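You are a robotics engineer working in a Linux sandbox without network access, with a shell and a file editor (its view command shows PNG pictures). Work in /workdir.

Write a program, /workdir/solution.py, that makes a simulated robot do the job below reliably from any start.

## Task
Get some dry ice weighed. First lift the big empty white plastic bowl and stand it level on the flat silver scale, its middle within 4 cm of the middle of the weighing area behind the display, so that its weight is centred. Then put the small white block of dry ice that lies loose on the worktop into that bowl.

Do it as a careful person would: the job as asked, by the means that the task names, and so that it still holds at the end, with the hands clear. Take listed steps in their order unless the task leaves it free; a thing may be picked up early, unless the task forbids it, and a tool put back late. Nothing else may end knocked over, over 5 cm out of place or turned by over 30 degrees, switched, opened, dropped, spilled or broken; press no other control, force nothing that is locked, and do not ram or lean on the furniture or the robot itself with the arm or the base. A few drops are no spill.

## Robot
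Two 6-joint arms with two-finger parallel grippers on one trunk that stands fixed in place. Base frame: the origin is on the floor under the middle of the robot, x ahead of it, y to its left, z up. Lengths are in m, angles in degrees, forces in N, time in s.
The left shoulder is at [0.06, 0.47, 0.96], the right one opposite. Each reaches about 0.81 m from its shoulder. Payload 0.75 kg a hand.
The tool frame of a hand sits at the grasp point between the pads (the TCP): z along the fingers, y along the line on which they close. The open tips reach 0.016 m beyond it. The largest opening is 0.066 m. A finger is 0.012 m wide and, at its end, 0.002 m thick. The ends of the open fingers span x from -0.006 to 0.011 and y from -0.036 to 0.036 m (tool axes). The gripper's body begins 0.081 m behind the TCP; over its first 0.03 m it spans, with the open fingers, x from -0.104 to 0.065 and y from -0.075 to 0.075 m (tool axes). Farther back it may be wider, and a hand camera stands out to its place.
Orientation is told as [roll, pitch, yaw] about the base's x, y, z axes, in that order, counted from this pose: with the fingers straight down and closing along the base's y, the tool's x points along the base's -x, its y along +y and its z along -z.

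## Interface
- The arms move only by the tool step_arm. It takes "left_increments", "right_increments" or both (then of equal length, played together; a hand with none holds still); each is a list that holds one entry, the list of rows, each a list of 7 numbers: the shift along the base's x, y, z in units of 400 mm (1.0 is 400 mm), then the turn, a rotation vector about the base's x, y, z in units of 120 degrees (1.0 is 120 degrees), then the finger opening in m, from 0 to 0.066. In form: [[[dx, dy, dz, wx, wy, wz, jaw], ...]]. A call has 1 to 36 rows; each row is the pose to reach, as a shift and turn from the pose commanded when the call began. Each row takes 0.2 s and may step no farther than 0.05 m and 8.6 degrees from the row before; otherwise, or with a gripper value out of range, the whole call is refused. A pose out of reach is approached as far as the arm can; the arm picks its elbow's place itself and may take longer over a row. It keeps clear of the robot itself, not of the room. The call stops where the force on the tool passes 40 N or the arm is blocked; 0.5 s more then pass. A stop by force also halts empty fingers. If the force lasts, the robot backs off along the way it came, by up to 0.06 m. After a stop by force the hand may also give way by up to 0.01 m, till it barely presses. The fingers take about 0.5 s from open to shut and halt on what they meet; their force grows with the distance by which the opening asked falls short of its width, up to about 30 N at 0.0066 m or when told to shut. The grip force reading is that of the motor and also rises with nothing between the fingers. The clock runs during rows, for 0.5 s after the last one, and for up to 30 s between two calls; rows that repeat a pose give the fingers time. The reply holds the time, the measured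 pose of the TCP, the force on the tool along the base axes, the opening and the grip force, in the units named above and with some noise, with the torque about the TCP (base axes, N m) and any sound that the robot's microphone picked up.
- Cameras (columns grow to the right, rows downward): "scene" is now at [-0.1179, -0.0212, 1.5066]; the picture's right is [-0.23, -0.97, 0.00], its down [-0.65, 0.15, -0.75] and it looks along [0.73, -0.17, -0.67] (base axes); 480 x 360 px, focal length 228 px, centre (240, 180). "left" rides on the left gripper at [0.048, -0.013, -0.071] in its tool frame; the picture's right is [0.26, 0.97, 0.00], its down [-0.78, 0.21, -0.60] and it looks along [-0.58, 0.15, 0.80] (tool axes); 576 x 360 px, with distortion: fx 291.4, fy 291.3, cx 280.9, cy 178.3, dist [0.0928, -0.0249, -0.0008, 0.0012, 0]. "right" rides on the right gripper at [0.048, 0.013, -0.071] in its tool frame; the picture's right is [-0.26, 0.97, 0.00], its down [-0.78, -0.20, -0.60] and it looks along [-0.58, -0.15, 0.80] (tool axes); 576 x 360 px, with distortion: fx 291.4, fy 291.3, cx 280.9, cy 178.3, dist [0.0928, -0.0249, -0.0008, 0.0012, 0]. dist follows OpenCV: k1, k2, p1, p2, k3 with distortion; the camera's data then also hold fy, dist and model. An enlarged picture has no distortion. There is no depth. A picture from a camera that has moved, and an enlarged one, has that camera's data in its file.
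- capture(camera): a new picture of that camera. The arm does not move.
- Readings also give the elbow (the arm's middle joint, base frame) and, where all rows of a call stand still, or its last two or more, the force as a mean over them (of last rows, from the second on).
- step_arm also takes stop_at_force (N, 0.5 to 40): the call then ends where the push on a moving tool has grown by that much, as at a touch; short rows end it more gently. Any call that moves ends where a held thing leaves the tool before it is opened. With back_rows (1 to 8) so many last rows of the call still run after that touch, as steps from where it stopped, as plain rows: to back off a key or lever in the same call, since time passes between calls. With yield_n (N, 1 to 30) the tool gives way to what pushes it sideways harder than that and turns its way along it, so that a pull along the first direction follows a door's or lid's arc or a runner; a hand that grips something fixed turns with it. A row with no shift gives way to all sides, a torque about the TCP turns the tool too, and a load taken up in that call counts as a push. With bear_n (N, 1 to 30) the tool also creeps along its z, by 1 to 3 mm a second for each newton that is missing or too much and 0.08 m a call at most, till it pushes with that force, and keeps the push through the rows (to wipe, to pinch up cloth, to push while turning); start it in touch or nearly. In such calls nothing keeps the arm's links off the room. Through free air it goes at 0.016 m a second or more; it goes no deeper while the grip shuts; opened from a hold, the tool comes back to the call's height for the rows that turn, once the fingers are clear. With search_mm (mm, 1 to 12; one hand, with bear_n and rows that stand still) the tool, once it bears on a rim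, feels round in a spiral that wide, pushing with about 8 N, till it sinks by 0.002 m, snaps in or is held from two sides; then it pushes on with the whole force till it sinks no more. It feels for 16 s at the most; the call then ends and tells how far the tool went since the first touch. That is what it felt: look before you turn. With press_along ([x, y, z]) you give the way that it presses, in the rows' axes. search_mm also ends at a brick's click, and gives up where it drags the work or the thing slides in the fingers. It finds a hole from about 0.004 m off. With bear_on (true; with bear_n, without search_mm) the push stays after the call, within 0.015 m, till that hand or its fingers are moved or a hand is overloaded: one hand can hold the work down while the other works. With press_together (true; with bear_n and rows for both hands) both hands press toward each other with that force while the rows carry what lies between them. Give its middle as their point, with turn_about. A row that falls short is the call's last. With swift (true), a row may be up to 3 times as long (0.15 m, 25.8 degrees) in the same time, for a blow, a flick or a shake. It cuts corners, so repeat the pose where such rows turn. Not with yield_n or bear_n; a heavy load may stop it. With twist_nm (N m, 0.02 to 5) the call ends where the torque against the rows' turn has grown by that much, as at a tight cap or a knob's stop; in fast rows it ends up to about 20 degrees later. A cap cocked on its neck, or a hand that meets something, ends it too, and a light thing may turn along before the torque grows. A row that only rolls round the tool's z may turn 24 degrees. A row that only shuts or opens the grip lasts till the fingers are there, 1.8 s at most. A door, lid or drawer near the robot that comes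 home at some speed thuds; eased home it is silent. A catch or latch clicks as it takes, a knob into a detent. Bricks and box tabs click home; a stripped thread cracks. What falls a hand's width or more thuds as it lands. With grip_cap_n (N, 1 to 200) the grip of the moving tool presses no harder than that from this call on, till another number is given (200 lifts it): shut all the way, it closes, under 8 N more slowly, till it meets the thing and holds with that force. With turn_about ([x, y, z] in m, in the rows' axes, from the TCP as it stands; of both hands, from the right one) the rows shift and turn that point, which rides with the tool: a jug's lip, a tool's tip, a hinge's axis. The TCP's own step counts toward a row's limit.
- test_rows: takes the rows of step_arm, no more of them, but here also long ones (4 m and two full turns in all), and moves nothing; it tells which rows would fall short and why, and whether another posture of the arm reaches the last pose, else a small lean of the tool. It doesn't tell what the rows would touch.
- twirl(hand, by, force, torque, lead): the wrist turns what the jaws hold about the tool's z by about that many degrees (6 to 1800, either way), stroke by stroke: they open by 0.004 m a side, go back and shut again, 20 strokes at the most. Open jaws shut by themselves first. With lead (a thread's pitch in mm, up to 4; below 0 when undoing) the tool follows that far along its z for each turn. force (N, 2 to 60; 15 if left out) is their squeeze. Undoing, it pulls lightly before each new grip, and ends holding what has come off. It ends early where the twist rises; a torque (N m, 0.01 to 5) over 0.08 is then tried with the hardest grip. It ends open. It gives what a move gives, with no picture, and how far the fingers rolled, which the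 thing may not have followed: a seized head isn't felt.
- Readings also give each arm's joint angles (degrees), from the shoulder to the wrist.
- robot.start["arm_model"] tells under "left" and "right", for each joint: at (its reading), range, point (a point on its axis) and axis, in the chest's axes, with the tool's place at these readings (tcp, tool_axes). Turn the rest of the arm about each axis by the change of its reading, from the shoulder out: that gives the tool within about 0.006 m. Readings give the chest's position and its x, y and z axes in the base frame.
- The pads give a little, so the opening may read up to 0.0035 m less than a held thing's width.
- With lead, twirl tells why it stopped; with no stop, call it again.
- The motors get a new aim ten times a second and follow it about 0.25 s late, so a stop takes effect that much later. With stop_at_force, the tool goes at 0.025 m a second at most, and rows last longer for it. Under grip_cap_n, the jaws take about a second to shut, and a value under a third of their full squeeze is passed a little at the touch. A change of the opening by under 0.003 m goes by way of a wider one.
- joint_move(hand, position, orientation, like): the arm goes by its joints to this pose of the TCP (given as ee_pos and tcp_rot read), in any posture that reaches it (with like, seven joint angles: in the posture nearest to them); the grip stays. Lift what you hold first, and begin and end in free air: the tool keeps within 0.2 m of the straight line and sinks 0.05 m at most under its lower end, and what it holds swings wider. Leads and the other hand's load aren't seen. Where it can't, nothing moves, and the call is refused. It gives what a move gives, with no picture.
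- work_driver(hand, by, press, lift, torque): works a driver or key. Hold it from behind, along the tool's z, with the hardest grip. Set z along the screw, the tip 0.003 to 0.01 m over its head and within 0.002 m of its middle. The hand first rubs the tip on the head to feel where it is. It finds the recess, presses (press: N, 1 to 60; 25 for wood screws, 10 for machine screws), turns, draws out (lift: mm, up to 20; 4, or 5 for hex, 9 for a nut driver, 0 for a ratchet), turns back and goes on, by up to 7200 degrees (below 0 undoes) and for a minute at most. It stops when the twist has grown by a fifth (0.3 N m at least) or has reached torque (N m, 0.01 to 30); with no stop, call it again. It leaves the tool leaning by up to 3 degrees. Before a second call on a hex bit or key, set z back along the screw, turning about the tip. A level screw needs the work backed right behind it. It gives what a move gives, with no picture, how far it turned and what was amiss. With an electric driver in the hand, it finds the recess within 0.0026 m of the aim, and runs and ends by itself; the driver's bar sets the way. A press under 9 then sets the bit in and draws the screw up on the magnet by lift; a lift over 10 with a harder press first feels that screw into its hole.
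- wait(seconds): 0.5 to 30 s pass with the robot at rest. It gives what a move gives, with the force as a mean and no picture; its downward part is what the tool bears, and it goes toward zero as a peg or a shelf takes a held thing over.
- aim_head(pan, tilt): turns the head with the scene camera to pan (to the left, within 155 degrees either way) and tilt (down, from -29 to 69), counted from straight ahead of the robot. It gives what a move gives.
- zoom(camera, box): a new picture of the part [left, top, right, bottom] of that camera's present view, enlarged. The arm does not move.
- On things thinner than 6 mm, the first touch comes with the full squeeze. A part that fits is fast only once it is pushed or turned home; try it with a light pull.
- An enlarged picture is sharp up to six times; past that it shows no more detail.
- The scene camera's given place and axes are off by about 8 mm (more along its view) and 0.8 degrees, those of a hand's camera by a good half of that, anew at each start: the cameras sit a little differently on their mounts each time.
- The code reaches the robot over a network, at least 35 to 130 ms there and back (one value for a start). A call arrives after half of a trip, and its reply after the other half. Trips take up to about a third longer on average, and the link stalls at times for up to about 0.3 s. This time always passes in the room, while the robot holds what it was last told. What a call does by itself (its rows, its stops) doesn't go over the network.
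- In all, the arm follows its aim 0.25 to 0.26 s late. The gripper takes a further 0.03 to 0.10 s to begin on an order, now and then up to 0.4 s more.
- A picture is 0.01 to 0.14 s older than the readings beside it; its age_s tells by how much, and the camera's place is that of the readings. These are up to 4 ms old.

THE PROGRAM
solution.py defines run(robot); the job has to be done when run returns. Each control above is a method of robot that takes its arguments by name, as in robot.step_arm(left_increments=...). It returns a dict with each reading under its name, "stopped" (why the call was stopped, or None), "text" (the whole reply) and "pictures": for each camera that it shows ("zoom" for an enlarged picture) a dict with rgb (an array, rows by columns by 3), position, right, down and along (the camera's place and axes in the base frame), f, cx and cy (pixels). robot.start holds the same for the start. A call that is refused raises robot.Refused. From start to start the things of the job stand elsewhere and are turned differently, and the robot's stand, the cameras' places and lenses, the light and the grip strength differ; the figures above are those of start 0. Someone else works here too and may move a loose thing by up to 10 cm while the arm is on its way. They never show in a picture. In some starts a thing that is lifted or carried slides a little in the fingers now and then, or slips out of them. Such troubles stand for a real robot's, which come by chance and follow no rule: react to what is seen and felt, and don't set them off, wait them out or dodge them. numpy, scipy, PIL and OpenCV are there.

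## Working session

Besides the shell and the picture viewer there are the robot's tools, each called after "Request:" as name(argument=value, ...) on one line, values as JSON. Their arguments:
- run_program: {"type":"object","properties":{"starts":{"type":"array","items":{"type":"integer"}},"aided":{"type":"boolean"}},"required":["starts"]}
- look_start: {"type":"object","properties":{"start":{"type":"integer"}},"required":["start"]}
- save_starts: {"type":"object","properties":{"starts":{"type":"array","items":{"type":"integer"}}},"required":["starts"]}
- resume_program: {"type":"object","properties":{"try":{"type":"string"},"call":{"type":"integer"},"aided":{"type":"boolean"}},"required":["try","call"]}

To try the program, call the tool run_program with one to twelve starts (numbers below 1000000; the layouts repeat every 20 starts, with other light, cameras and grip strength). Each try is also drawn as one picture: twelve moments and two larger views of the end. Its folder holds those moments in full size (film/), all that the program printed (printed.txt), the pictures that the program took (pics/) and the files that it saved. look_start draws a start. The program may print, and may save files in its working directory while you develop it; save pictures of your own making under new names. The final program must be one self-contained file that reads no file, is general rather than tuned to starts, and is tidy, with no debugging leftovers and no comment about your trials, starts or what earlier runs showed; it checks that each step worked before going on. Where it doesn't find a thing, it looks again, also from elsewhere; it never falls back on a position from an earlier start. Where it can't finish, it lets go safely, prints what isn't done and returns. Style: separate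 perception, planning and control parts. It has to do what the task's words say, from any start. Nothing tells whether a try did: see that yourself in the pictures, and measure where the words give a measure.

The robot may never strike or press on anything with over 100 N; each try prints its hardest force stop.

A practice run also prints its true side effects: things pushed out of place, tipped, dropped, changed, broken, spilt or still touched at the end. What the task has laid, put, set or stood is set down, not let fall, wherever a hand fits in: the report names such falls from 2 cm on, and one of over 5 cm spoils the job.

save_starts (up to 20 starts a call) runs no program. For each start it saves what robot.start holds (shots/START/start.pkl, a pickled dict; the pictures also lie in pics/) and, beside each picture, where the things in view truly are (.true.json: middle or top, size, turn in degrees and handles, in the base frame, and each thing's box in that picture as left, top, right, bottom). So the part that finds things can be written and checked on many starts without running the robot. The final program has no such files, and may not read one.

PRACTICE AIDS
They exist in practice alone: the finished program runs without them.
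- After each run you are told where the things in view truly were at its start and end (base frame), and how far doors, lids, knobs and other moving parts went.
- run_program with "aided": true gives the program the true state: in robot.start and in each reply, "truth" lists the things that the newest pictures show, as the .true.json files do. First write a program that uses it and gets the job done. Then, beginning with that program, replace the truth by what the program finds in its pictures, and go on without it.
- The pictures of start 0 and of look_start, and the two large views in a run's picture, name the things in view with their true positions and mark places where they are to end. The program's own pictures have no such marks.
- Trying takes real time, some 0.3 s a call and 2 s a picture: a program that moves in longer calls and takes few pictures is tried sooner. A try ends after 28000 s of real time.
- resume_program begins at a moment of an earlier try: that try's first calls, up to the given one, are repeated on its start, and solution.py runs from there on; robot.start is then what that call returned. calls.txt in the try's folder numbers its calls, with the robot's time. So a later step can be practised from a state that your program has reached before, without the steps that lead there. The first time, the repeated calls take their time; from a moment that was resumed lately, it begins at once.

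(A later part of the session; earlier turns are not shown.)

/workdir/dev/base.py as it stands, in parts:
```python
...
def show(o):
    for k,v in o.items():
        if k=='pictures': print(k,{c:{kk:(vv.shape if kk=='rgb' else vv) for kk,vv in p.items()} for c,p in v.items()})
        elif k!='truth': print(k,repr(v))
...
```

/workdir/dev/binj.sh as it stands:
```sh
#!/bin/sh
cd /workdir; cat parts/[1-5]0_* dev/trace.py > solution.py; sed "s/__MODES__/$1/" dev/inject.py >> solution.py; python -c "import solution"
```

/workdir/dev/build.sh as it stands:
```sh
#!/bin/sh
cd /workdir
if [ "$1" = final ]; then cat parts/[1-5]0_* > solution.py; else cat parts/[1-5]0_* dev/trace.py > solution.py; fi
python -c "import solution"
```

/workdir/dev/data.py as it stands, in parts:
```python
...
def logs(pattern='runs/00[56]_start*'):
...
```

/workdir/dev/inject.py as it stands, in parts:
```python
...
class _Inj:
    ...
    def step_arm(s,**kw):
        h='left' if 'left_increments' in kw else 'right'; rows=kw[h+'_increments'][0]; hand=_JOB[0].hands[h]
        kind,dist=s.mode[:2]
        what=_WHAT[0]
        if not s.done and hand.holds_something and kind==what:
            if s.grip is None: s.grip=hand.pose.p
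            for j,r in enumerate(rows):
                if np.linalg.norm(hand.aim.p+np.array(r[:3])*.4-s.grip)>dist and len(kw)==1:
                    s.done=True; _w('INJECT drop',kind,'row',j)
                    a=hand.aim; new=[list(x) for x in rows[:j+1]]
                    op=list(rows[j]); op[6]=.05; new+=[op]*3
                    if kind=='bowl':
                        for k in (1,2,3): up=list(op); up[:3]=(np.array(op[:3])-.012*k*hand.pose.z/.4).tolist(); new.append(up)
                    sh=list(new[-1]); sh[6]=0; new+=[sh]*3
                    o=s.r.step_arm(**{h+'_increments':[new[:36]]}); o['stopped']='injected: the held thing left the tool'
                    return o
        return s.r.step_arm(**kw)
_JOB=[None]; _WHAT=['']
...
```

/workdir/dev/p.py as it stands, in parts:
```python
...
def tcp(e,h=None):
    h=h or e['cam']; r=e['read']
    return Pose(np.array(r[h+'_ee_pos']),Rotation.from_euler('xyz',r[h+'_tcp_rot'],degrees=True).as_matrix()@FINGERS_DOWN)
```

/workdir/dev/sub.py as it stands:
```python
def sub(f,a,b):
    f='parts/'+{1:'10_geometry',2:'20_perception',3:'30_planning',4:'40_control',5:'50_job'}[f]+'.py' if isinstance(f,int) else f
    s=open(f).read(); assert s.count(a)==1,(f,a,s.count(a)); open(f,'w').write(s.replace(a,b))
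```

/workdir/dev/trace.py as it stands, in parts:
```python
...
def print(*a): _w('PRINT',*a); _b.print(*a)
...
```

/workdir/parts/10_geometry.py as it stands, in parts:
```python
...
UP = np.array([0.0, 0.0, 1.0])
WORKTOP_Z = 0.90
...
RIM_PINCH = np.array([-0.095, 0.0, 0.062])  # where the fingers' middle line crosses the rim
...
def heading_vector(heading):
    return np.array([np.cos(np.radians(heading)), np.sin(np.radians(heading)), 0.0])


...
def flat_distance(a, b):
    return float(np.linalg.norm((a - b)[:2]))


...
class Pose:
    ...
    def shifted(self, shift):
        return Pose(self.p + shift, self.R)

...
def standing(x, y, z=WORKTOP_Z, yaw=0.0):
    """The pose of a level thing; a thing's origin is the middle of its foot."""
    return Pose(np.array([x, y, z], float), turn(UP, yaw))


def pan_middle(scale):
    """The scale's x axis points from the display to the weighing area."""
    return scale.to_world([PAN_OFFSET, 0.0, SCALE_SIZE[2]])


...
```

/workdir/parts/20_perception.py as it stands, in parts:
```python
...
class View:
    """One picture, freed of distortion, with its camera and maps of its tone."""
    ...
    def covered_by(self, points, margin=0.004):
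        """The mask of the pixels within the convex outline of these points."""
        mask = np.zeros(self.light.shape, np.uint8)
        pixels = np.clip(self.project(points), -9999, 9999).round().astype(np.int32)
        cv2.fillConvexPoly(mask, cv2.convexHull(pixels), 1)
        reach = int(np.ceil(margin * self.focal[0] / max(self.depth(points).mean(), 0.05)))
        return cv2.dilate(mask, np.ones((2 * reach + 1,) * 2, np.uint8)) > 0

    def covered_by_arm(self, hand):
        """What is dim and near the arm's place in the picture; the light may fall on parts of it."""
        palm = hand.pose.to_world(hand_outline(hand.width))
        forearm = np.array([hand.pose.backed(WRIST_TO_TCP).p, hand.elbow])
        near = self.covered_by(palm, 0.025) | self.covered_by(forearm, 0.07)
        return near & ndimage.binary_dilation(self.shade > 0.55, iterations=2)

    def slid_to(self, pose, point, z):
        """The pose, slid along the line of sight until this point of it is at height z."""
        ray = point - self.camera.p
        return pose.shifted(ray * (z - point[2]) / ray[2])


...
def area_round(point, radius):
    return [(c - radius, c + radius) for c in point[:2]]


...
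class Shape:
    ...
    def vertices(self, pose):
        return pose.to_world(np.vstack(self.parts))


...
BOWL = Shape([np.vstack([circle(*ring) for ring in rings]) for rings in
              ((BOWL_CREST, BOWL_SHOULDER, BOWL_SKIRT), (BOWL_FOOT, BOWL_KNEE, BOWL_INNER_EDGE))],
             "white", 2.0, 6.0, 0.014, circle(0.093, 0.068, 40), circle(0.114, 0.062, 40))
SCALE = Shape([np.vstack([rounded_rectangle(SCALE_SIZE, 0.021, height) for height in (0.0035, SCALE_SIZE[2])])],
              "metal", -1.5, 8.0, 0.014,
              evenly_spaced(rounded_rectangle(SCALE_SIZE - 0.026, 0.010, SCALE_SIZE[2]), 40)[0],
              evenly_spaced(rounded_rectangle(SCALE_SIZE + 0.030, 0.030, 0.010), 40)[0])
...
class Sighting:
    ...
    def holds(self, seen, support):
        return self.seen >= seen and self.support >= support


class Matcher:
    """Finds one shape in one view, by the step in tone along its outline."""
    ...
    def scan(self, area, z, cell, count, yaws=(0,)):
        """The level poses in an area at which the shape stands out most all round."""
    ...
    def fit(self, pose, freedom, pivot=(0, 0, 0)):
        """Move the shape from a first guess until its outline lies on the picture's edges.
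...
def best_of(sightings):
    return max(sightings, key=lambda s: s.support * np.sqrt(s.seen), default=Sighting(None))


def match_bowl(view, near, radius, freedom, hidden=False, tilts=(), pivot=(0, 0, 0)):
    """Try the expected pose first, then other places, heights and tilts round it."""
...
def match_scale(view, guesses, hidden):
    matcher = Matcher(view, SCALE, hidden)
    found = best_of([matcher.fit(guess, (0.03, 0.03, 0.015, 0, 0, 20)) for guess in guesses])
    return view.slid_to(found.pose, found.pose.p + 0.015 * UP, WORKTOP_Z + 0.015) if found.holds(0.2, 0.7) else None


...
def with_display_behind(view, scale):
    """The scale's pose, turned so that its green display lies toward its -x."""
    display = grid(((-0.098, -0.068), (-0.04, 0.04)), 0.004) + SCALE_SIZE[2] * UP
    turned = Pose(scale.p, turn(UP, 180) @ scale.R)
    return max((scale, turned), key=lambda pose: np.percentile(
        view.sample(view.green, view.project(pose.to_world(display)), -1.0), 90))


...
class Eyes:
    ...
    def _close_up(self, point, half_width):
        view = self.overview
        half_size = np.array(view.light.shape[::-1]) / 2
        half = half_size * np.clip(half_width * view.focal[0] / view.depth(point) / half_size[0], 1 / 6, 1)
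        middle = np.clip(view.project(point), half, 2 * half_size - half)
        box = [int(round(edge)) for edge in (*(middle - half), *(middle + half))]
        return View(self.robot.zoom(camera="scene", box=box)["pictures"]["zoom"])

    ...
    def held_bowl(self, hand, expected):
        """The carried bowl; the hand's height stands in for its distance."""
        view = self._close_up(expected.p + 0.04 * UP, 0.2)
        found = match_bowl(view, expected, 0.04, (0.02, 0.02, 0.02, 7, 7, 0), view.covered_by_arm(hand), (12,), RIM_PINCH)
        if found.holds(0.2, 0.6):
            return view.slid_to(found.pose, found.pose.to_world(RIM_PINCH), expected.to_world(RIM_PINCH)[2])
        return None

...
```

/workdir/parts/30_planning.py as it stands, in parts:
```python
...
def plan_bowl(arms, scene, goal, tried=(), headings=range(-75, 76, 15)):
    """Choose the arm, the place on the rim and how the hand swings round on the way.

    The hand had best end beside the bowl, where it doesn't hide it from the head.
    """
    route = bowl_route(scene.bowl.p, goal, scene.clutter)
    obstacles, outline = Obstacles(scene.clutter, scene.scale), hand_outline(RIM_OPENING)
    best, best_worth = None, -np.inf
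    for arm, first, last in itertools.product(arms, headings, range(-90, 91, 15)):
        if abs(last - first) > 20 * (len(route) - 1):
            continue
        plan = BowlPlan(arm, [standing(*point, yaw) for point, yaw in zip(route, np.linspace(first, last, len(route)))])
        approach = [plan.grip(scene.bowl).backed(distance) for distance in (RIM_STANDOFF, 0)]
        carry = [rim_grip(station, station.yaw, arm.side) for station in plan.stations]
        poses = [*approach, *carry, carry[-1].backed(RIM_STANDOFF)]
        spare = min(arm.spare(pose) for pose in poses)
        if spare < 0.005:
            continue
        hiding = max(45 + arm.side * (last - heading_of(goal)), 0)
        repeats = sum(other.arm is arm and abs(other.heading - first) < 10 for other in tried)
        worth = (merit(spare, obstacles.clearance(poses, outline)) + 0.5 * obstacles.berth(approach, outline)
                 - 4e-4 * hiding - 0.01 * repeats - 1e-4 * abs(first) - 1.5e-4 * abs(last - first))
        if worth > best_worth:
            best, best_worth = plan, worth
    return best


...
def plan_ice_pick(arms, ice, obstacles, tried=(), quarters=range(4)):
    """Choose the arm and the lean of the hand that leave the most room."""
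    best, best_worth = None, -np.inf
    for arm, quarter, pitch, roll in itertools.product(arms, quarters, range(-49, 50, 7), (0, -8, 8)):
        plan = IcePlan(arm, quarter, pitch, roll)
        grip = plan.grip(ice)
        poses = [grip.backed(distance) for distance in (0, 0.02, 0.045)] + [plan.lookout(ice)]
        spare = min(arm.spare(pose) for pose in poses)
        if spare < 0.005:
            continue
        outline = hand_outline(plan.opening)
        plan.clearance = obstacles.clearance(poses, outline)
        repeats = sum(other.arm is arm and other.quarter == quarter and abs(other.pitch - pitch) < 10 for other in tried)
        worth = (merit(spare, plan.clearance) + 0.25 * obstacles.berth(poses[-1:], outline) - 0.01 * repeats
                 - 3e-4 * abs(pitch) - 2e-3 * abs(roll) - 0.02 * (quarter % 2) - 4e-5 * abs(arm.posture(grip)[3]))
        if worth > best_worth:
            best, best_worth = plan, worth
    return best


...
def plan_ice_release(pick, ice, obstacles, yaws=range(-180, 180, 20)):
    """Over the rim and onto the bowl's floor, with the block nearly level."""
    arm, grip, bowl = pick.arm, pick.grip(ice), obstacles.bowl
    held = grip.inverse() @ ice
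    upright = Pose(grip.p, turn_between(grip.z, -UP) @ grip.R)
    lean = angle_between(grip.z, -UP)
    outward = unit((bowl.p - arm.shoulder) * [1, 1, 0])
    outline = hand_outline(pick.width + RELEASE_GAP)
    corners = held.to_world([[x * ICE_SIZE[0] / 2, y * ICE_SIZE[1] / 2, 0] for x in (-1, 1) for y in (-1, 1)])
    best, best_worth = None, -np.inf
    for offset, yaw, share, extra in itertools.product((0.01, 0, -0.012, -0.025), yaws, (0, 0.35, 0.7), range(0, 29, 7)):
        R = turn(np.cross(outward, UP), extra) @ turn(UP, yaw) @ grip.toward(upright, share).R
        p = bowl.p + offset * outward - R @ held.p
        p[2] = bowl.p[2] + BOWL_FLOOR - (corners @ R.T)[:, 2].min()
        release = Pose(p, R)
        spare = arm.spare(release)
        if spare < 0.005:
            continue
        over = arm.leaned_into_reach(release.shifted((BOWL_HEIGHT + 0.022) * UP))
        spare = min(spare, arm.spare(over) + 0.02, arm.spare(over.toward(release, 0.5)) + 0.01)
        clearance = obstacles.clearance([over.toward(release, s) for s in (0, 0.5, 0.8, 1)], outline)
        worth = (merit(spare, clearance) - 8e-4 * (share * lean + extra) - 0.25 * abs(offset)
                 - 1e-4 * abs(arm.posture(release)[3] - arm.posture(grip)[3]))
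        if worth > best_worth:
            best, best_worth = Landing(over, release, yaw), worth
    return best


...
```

View /workdir/runs/013_start71/film.png

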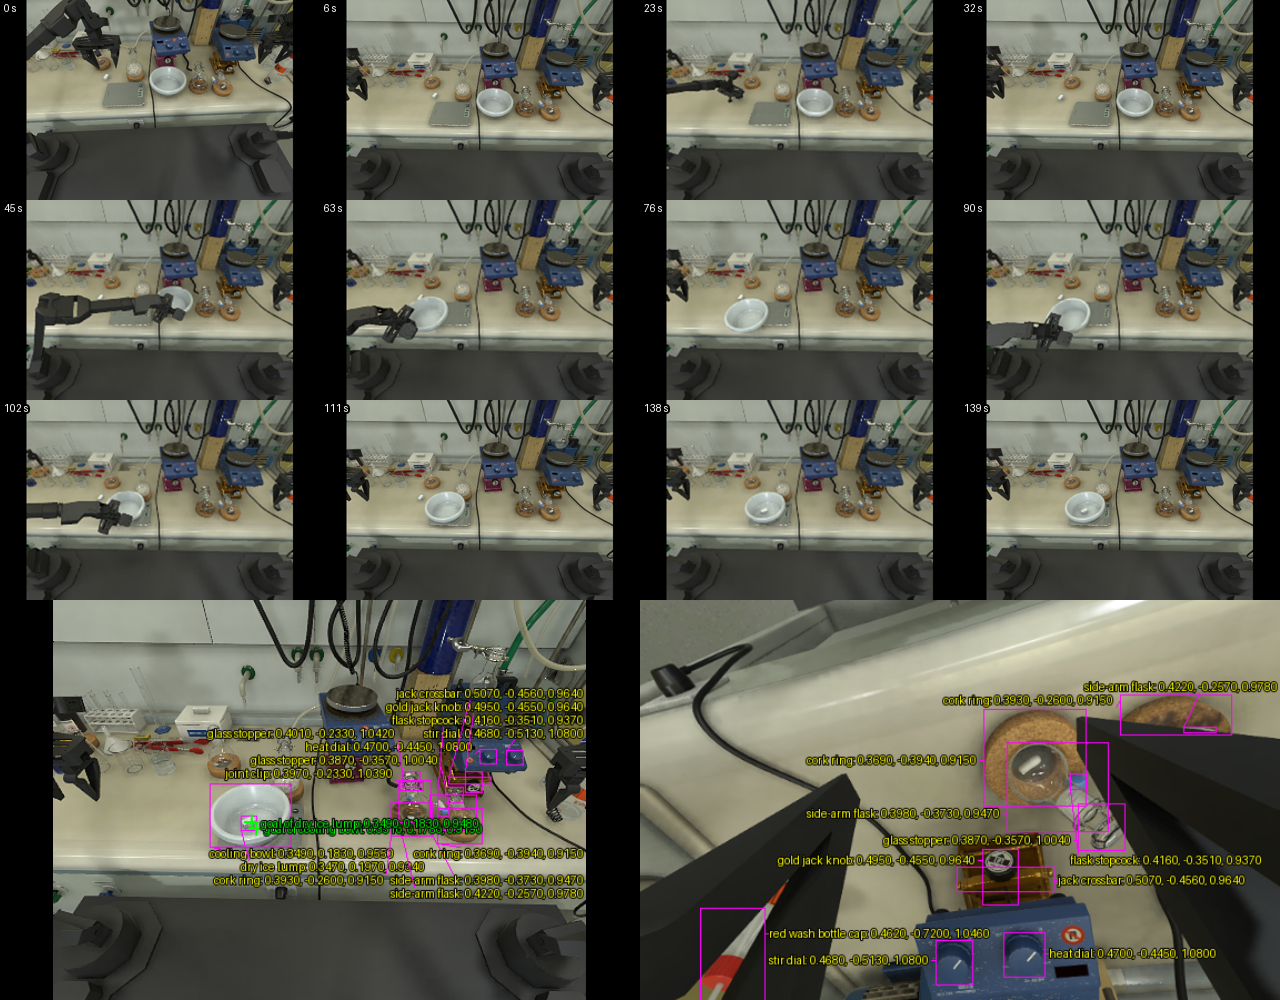

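```bash
cd /workdir && grep -E " pic .*scale_near|scale_near|held_bowl P" runs/013_start71/trace.txt | cut -c1-160; cat dev/t29.py; cat dev/v.py; cat dev/replay.py
```

```text
   held_bowl P([419, -87, 942] yaw -31 tilt 5.3)
   held_bowl P([413, -87, 939] yaw -30 tilt 2.7)
41 pic 16 zoom scale_near
   scale_near P([361, 159, 900] yaw 89 tilt 0.0)
   held_bowl P([373, -49, 936] yaw -30 tilt 2.1)
45 pic 18 zoom scale_near
   held_bowl P([325, -19, 946] yaw -30 tilt 2.3)
48 pic 20 zoom scale_near
   held_bowl P([327, 37, 945] yaw -30 tilt 0.6)
51 pic 22 zoom scale_near
   scale_near P([295, 241, 900] yaw 89 tilt 0.0)
   held_bowl P([319, 95, 944] yaw -30 tilt 0.6)
54 pic 24 zoom scale_near
   held_bowl P([311, 147, 943] yaw -30 tilt 0.9)
57 pic 26 zoom scale_near
   held_bowl P([305, 204, 943] yaw -30 tilt 0.7)
   held_bowl P([299, 255, 944] yaw -30 tilt 3.0)
   held_bowl P([296, 244, 948] yaw -15 tilt 5.8)
   held_bowl P([307, 260, 943] yaw -15 tilt 2.1)
   held_bowl P([357, 262, 939] yaw -15 tilt 3.4)
   held_bowl P([336, 226, 938] yaw -15 tilt 1.0)
   held_bowl P([335, 188, 940] yaw -15 tilt 1.2)
   held_bowl P([354, 180, 940] yaw -15 tilt 0.8)
from replay import *
from types import SimpleNamespace as NS
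import re
def hand_of(e,h): return NS(pose=tcp(e,h),width=e['read'][h+'_width'],elbow=np.array(e['read'][h+'_elbow']))
rng=np.random.default_rng(0)
for r,L in logs(sys.argv[1]):
    tr=open('runs/'+r+'/trace.txt').read(); o=[]
    m=re.search(r'_find_scale P\(\[(.*?)\] yaw (\S+)',tr); S=standing(*np.array(eval(m[1]))/1000,float(m[2]))
    for m in re.finditer(r'pic (\d+) zoom held_bowl\n.*\n   held_bowl P\(\[(.*?)\] yaw (\S+)',tr):
        e=L[int(m[1])]; h='right' if e['read']['right_width']<.04 else 'left'; H=hand_of(e,h); b=standing(*np.array(eval(m[2]))/1000,float(m[3]))
        E=Eyes(None); E._close_up=lambda *a:View(e['pic'])
        s=E.scale_near(H,S,b); a=rng.uniform(0,360); s2=E.scale_near(H,S.shifted(heading_vector(a)*rng.uniform(.04,.1)),b)
        o.append('/'.join('-' if x is None else '%.0f'%(1000*flat_distance(pan_middle(x),pan_middle(S))) for x in(s,s2)))
    print(r[-2:],' '.join(o))
# v.py out cols scale run:idx ...   pictures of a log
import sys; sys.path.insert(0,'dev')
from p import *
ims=[];lab=[]
for a in sys.argv[4:]:
    r,ii=a.split(':'); L=next(logs('runs/'+r))[1]
    for i in ii.split(','): ims.append(L[int(i)]['pic']['rgb']); lab.append(f'{r}:{i} {L[int(i)]["tag"]}')
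montage(ims,int(sys.argv[2]),sys.argv[1],lab,float(sys.argv[3]))
import sys; sys.path.insert(0,'dev')
from p import *
class Fake:
    def __init__(s,L): s.L=L; s.i=0
    def aim_head(s,**k): pass
    def nxt(s,kind):
        e=s.L[s.i]; s.i+=1; assert e['kind']==kind,(e['kind'],kind); return {'pictures':{kind:e['pic']}}
    def capture(s,camera): return s.nxt(camera)
    def zoom(s,**k): return s.nxt('zoom')
SH={k:(s,T) for k,s,T in shots()}
def surveyed(pattern):
    for r,L in logs(pattern):
        k=int(r.split('start')[1]); E=Eyes(Fake(L)); sc=Scene()
        try: E.survey(sc)
        except AssertionError as e: print(r,'replay fails',e); continue
        yield r,k,L,E,sc
```

```bash
cd /workdir && cat > dev/t30.py <<'EOF'
from replay import *
from types import SimpleNamespace as NS
import re
def hand_of(e,h): return NS(pose=tcp(e,h),width=e['read'][h+'_width'],elbow=np.array(e['read'][h+'_elbow']))
rng=np.random.default_rng(0); rows=[]
for r,L in logs(sys.argv[1]):
    tr=open('runs/'+r+'/trace.txt').read()
    m=re.search(r'_find_scale P\(\[(.*?)\] yaw (\S+)',tr); S=standing(*np.array(eval(m[1]))/1000,float(m[2]))
    for m in re.finditer(r'held_bowl P\(\[(.*?)\] yaw (\S+).*\n\d+ pic (\d+) zoom scale_near',tr):
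        e=L[int(m[3])]; h='right' if e['read']['right_width']<.04 else 'left'; H=hand_of(e,h); b=standing(*np.array(eval(m[1]))/1000,float(m[2]))
        v=View(e['pic']); hid=v.covered_by(BOWL.vertices(b),.008)|v.covered_by_arm(H); M=Matcher(v,SCALE,hid)
        fr=(0.03, 0.03, 0.015, 0, 0, 20)
        def d(s): return 1000*flat_distance(pan_middle(v.slid_to(s.pose,s.pose.p+.015*UP,.915)),pan_middle(S))
        f=lambda s:'%3.0fmm %.2f/%.2f'%(d(s),s.seen,s.support)
        t=M.fit(S,fr); out=[f(t)]
        for k in range(3):
            X=S.shifted(heading_vector(rng.uniform(0,360))*rng.uniform(.04,.1))
            c=[M.fit(g,fr) for g in [X]+M.scan(area_round(X.p,.12),WORKTOP_Z,.008,3,S.yaw+np.arange(-30,31,10))]
            wrong=[s for s in c if d(s)>20 and s.seen>.2]
            out.append('best '+f(best_of(c))+' wrong '+(f(best_of(wrong)) if wrong else '-'))
        print(r[-2:],m[3],h[0],' | '.join(out))
EOF
python dev/t30.py 'runs/013*'; python dev/v.py /tmp/a.png 3 1 013_start71:16,18,20,22,24,26
```

```text
66 9 r   0mm 1.00/0.94 | best   0mm 1.00/0.94 wrong  38mm 0.88/0.57 | best   0mm 1.00/0.95 wrong  38mm 0.88/0.54 | best   0mm 1.00/0.94 wrong  38mm 0.88/0.55
66 13 r   0mm 1.00/0.96 | best   0mm 1.00/0.96 wrong  79mm 1.00/0.50 | best   0mm 1.00/0.96 wrong  79mm 1.00/0.50 | best   0mm 1.00/0.96 wrong  78mm 1.00/0.50
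66 17 r   0mm 0.74/0.96 | best   0mm 0.74/0.96 wrong  26mm 0.67/0.65 | best   0mm 0.74/0.96 wrong  30mm 0.68/0.63 | best   0mm 0.74/0.96 wrong 245mm 0.41/0.40
66 19 r   0mm 0.60/0.95 | best   0mm 0.60/0.95 wrong  78mm 0.78/0.48 | best   0mm 0.60/0.95 wrong  34mm 0.63/0.36 | best   0mm 0.60/0.95 wrong  92mm 0.66/0.48
67 9 r   1mm 1.00/0.93 | best   0mm 1.00/0.93 wrong  38mm 0.88/0.56 | best   0mm 1.00/0.94 wrong  38mm 0.88/0.56 | best   1mm 1.00/0.94 wrong  38mm 0.88/0.56
67 11 r   1mm 0.87/0.95 | best   1mm 0.87/0.95 wrong  80mm 0.96/0.51 | best   1mm 0.87/0.95 wrong  51mm 0.74/0.56 | best   1mm 0.87/0.95 wrong  80mm 0.96/0.51
67 13 r   1mm 0.73/0.95 | best   1mm 0.73/0.95 wrong  33mm 0.70/0.59 | best   1mm 0.73/0.95 wrong  34mm 0.78/0.34 | best   1mm 0.73/0.95 wrong  79mm 0.86/0.48
67 15 r   1mm 0.57/0.97 | best   1mm 0.57/0.97 wrong  80mm 0.77/0.50 | best   1mm 0.57/0.97 wrong  80mm 0.77/0.50 | best   1mm 0.57/0.97 wrong  80mm 0.77/0.50
68 21 r   1mm 1.00/0.92 | best   1mm 1.00/0.92 wrong  32mm 1.00/0.48 | best   1mm 1.00/0.92 wrong  32mm 1.00/0.50 | best   0mm 1.00/0.92 wrong  32mm 1.00/0.50
68 23 r   1mm 1.00/0.93 | best   1mm 1.00/0.93 wrong  68mm 1.00/0.50 | best   1mm 1.00/0.94 wrong  68mm 1.00/0.50 | best   1mm 1.00/0.94 wrong  68mm 1.00/0.50
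68 25 r   1mm 0.79/0.89 | best   1mm 0.79/0.89 wrong  67mm 0.88/0.47 | best   1mm 0.79/0.88 wrong  79mm 0.80/0.21 | best   1mm 0.79/0.88 wrong  67mm 0.88/0.46
68 27 r   1mm 0.62/0.96 | best   1mm 0.62/0.96 wrong  67mm 0.74/0.52 | best   1mm 0.62/0.96 wrong  67mm 0.74/0.52 | best   1mm 0.62/0.94 wrong  67mm 0.74/0.52
69 9 r   0mm 1.00/0.95 | best   0mm 1.00/0.95 wrong  41mm 0.86/0.56 | best   0mm 1.00/0.95 wrong  41mm 0.86/0.56 | best   0mm 1.00/0.95 wrong  41mm 0.86/0.56
69 11 r   1mm 0.78/0.96 | best   1mm 0.78/0.96 wrong 245mm 0.38/0.47 | best   1mm 0.78/0.95 wrong  46mm 0.70/0.57 | best   1mm 0.78/0.95 wrong  75mm 0.89/0.47
69 13 r   1mm 0.69/0.97 | best   1mm 0.69/0.97 wrong  49mm 0.57/0.59 | best   1mm 0.69/0.97 wrong  46mm 0.58/0.59 | best   1mm 0.69/0.97 wrong 123mm 0.89/0.31
69 15 r   1mm 0.53/0.97 | best   1mm 0.53/0.97 wrong 225mm 0.33/0.42 | best   1mm 0.53/0.97 wrong 119mm 0.93/0.31 | best   1mm 0.53/0.97 wrong 225mm 0.33/0.42
70 17 r   0mm 1.00/0.96 | best   0mm 1.00/0.96 wrong  38mm 0.96/0.53 | best   0mm 1.00/0.96 wrong  38mm 0.96/0.52 | best   0mm 1.00/0.96 wrong  38mm 0.96/0.53
70 19 r   0mm 0.98/0.95 | best   0mm 0.98/0.95 wrong  47mm 0.75/0.59 | best   0mm 0.98/0.95 wrong  47mm 0.75/0.59 | best   0mm 0.98/0.95 wrong  47mm 0.75/0.59
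70 21 r   0mm 0.75/0.98 | best   0mm 0.75/0.98 wrong  92mm 0.74/0.24 | best   1mm 0.75/0.98 wrong  78mm 0.84/0.47 | best   0mm 0.75/0.98 wrong  77mm 0.84/0.47
70 23 r   1mm 0.58/0.99 | best   1mm 0.58/0.98 wrong  77mm 0.74/0.50 | best   1mm 0.58/0.99 wrong  33mm 0.57/0.32 | best   1mm 0.58/0.98 wrong  77mm 0.74/0.50
71 16 l   3mm 0.45/0.79 | best   3mm 0.43/0.82 wrong  71mm 0.89/0.45 | best   3mm 0.43/0.81 wrong  52mm 0.49/0.36 | best   3mm 0.44/0.81 wrong  71mm 0.89/0.47
71 18 l   1mm 0.13/0.85 | best   1mm 0.13/0.92 wrong 159mm 0.47/0.32 | best   4mm 0.14/0.86 wrong  67mm 0.30/0.24 | best  71mm 0.62/0.60 wrong  71mm 0.62/0.60
71 20 l   0mm 0.00/0.00 | best  78mm 0.43/0.63 wrong  78mm 0.43/0.63 | best  76mm 0.40/0.62 wrong  76mm 0.40/0.62 | best  92mm 0.45/0.59 wrong  92mm 0.45/0.59
71 22 l   4mm 0.08/0.99 | best  22mm 0.20/0.63 wrong - | best 109mm 0.24/0.84 wrong 109mm 0.24/0.84 | best  71mm 0.37/0.60 wrong  71mm 0.37/0.60
71 24 l   2mm 0.02/1.00 | best  95mm 0.21/0.90 wrong  95mm 0.21/0.90 | best 140mm 0.21/0.41 wrong 140mm 0.21/0.41 | best  98mm 0.23/0.87 wrong  98mm 0.23/0.87
71 26 l   3mm 0.09/0.73 | best   6mm 0.09/0.73 wrong 134mm 0.31/0.33 | best  29mm 0.12/0.55 wrong 134mm 0.31/0.32 | best  71mm 0.38/0.64 wrong  71mm 0.38/0.64
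```

View /tmp/a.png

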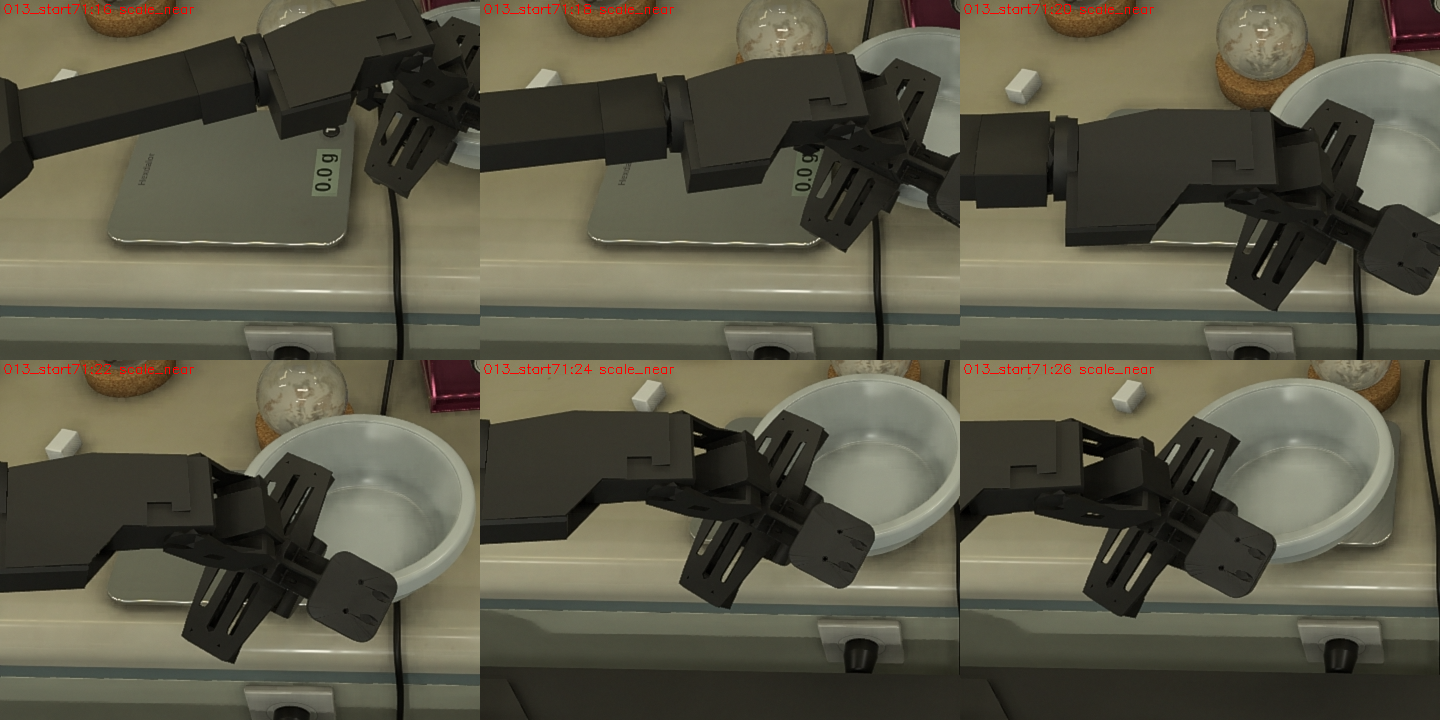

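```bash
cd /workdir && cat > /tmp/e.py <<'EOF'
import sys; sys.path.insert(0,'dev')
from sub import sub
sub(2,'''def match_scale(view, guesses, hidden):
    matcher = Matcher(view, SCALE, hidden)
    found = best_of([matcher.fit(guess, (0.03, 0.03, 0.015, 0, 0, 20)) for guess in guesses])
    return view.slid_to(found.pose, found.pose.p + 0.015 * UP, WORKTOP_Z + 0.015) if found.holds(0.2, 0.7) else None
''','''def match_scale(view, near, radius, hidden):
    """Try the expected pose first, then other places within the radius."""
    matcher, freedom = Matcher(view, SCALE, hidden), (0.03, 0.03, 0.015, 0, 0, 20)
    found = matcher.fit(near, freedom)
    if radius and found.support < 0.85:
        places = matcher.scan(area_round(near.p, radius), WORKTOP_Z, 0.008, 3, near.yaw + np.arange(-30, 31, 10))
        found = best_of([found] + [matcher.fit(place, freedom) for place in places])
    return replace(found, pose=view.slid_to(found.pose, found.pose.p + 0.015 * UP, WORKTOP_Z + 0.015))
''')
sub(2,'''            scale = match_scale(view, [guess], view.covered_by(BOWL.vertices(bowl)))
            if scale is not None:
                return scale if guess is last else with_display_behind(view, scale)
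''','''            found = match_scale(view, guess, 0, view.covered_by(BOWL.vertices(bowl)))
            if found.holds(0.2, 0.7):
                return found.pose if guess is last else with_display_behind(view, found.pose)
''')
sub(2,'''        view = self._close_up(expected.p, 0.24)
        hidden = view.covered_by(BOWL.vertices(bowl), 0.008) | view.covered_by_arm(hand)
        yaws = expected.yaw + np.arange(-30, 31, 10)
        return match_scale(view, [expected], hidden) or match_scale(
            view, Matcher(view, SCALE, hidden).scan(area_round(expected.p, 0.12), WORKTOP_Z, 0.008, 3, yaws), hidden)
''','''        """A short piece of its outline would fit other straight edges as well, so much of it must show."""
        view = self._close_up(expected.p, 0.24)
        found = match_scale(view, expected, 0.12, view.covered_by(BOWL.vertices(bowl), 0.008) | view.covered_by_arm(hand))
        return found.pose if found.holds(0.45, 0.8) else None
''')
EOF
python /tmp/e.py && dev/build.sh && python dev/t29.py 'runs/01[13]*'
```

```text
40 -/- -/- -/- -/- -/- -/- -/- -/- -/-
41 -/- -/- -/1 -/- -/- 1/1 -/- -/-
42 -/- -/- -/- -/- -/- -/- -/- -/-
43 -/- -/- -/- -/- -/- -/- -/- -/-
44 -/- -/- 1/1 -/- -/- -/- -/- -/- -/-
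45 -/- -/- -/- -/- -/- -/- -/- -/- -/-
46 -/- -/- 0/0 -/- -/- -/- -/- -/-
47 -/- 0/1 -/- -/- -/- -/- -/- -/- -/-
48 -/- -/- -/- -/- -/- -/- -/- -/- -/-
49 -/- 0/0 -/- -/- 1/1 -/- -/-
50 -/- 1/1 -/- -/- -/- -/- -/-
51 -/- -/- -/- -/- -/- -/- -/- -/- -/-
66 -/- -/- -/- -/- 1/1 -/- -/- -/- -/- -/- -/- -/- -/-
67 -/- -/- -/- -/- -/- -/- -/- -/- -/- -/- -/-
68 -/- 3/3 -/- -/- 1/1 -/- -/-
69 -/- -/- -/- -/- -/- -/- -/- -/- -/- -/-
70 -/- -/- -/- 1/1 -/- -/- 1/1 -/- -/-
71 -/- -/- -/- -/- -/- -/- -/- -/- -/- -/- -/- -/- 4/5 -/- -/-
```

```bash
cd /workdir && sed -e "s/for m in re.finditer(r'pic (\\\\d+) zoom held_bowl.*/for m in re.finditer(r'held_bowl P\\\\(\\\\[(?P<p>.*?)\\\\] yaw (?P<y>\\\\S+).*\\\\n\\\\d+ pic (?P<i>\\\\d+) zoom scale_near',tr):/" -e "s/L\[int(m\[1\])\]/L[int(m['i'])]/" -e "s/eval(m\[2\]))\/1000,float(m\[3\])/eval(m['p']))\/1000,float(m['y'])/" dev/t29.py > dev/t31.py && python dev/t31.py 'runs/013*'; awk 'length>120{print FILENAME": "FNR": "length}' parts/*.py; python - <<'EOF'
import re,ast
s=''.join(open(f).read() for f in sorted(__import__('glob').glob('/workdir/parts/*.py')))
t=ast.parse(s)
names=set()
for n in ast.walk(t):
    if isinstance(n,(ast.FunctionDef,ast.ClassDef)): names.add(n.name)
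    if isinstance(n,ast.Name) and isinstance(n.ctx,ast.Store): names.add(n.id)
    if isinstance(n,ast.Attribute) and isinstance(n.ctx,ast.Store): names.add(n.attr)
    if isinstance(n,ast.arg): names.add(n.arg)
print([n for n in sorted(names) if len(re.findall(r'\b'+n+r'\b',s))<2])
EOF
```

```text
66 0/0 0/0 0/0 0/0
67 1/0 1/1 1/1 1/1
68 1/0 1/1 1/1 1/1
69 0/0 1/1 1/1 1/1
70 0/0 0/0 0/1 1/1
71 -/- -/- -/- -/- -/- -/-
parts/20_perception.py: 486: 122
parts/20_perception.py: 492: 122
parts/30_planning.py: 253: 121
parts/30_planning.py: 279: 121
['__matmul__', 'run']
```

```bash
cd /workdir && cat > /tmp/e.py <<'EOF'
import sys; sys.path.insert(0,'dev')
from sub import sub
sub(2,'''        found = match_scale(view, expected, 0.12, view.covered_by(BOWL.vertices(bowl), 0.008) | view.covered_by_arm(hand))
''','''        hidden = view.covered_by(BOWL.vertices(bowl), 0.008) | view.covered_by_arm(hand)
        found = match_scale(view, expected, 0.12, hidden)
''')
sub(2,'''        found = match_bowl(view, expected, 0.04, (0.02, 0.02, 0.02, 7, 7, 0), view.covered_by_arm(hand), (12,), RIM_PINCH)
''','''        found = match_bowl(view, expected, 0.04, (0.02, 0.02, 0.02, 7, 7, 0), view.covered_by_arm(hand),
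                           tilts=(12,), pivot=RIM_PINCH)
''')
sub(3,'''        repeats = sum(other.arm is arm and other.quarter == quarter and abs(other.pitch - pitch) < 10 for other in tried)
''','''        repeats = sum(old.arm is arm and old.quarter == quarter and abs(old.pitch - pitch) < 10 for old in tried)
''')
sub(3,'''sum(other.arm is arm and abs(other.heading - first) < 10 for other in tried)''','''sum(old.arm is arm and abs(old.heading - first) < 10 for old in tried)''')
sub(3,'''    for offset, yaw, share, extra in itertools.product((0.01, 0, -0.012, -0.025), yaws, (0, 0.35, 0.7), range(0, 29, 7)):
''','''    offsets, shares_upright, extra_leans = (0.01, 0, -0.012, -0.025), (0, 0.35, 0.7), range(0, 29, 7)
    for offset, yaw, share, extra in itertools.product(offsets, yaws, shares_upright, extra_leans):
''')
# injection: drop by the distance from the placed bowl
sub('dev/inject.py','''                if np.linalg.norm(hand.aim.p+np.array(r[:3])*.4-s.grip)>dist and len(kw)==1:''','''                q=hand.aim.p+np.array(r[:3])*.4
                if (np.linalg.norm(q-s.grip)>dist if dist>0 else flat_distance(q,_JOB[0].scene.bowl.p)<-dist) and len(kw)==1:''')
EOF
python /tmp/e.py && dev/binj.sh "[('ice',-0.15),('ice',-0.135),('ice',-0.12),('ice',-0.165)]"
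```

```text
(no output)
```

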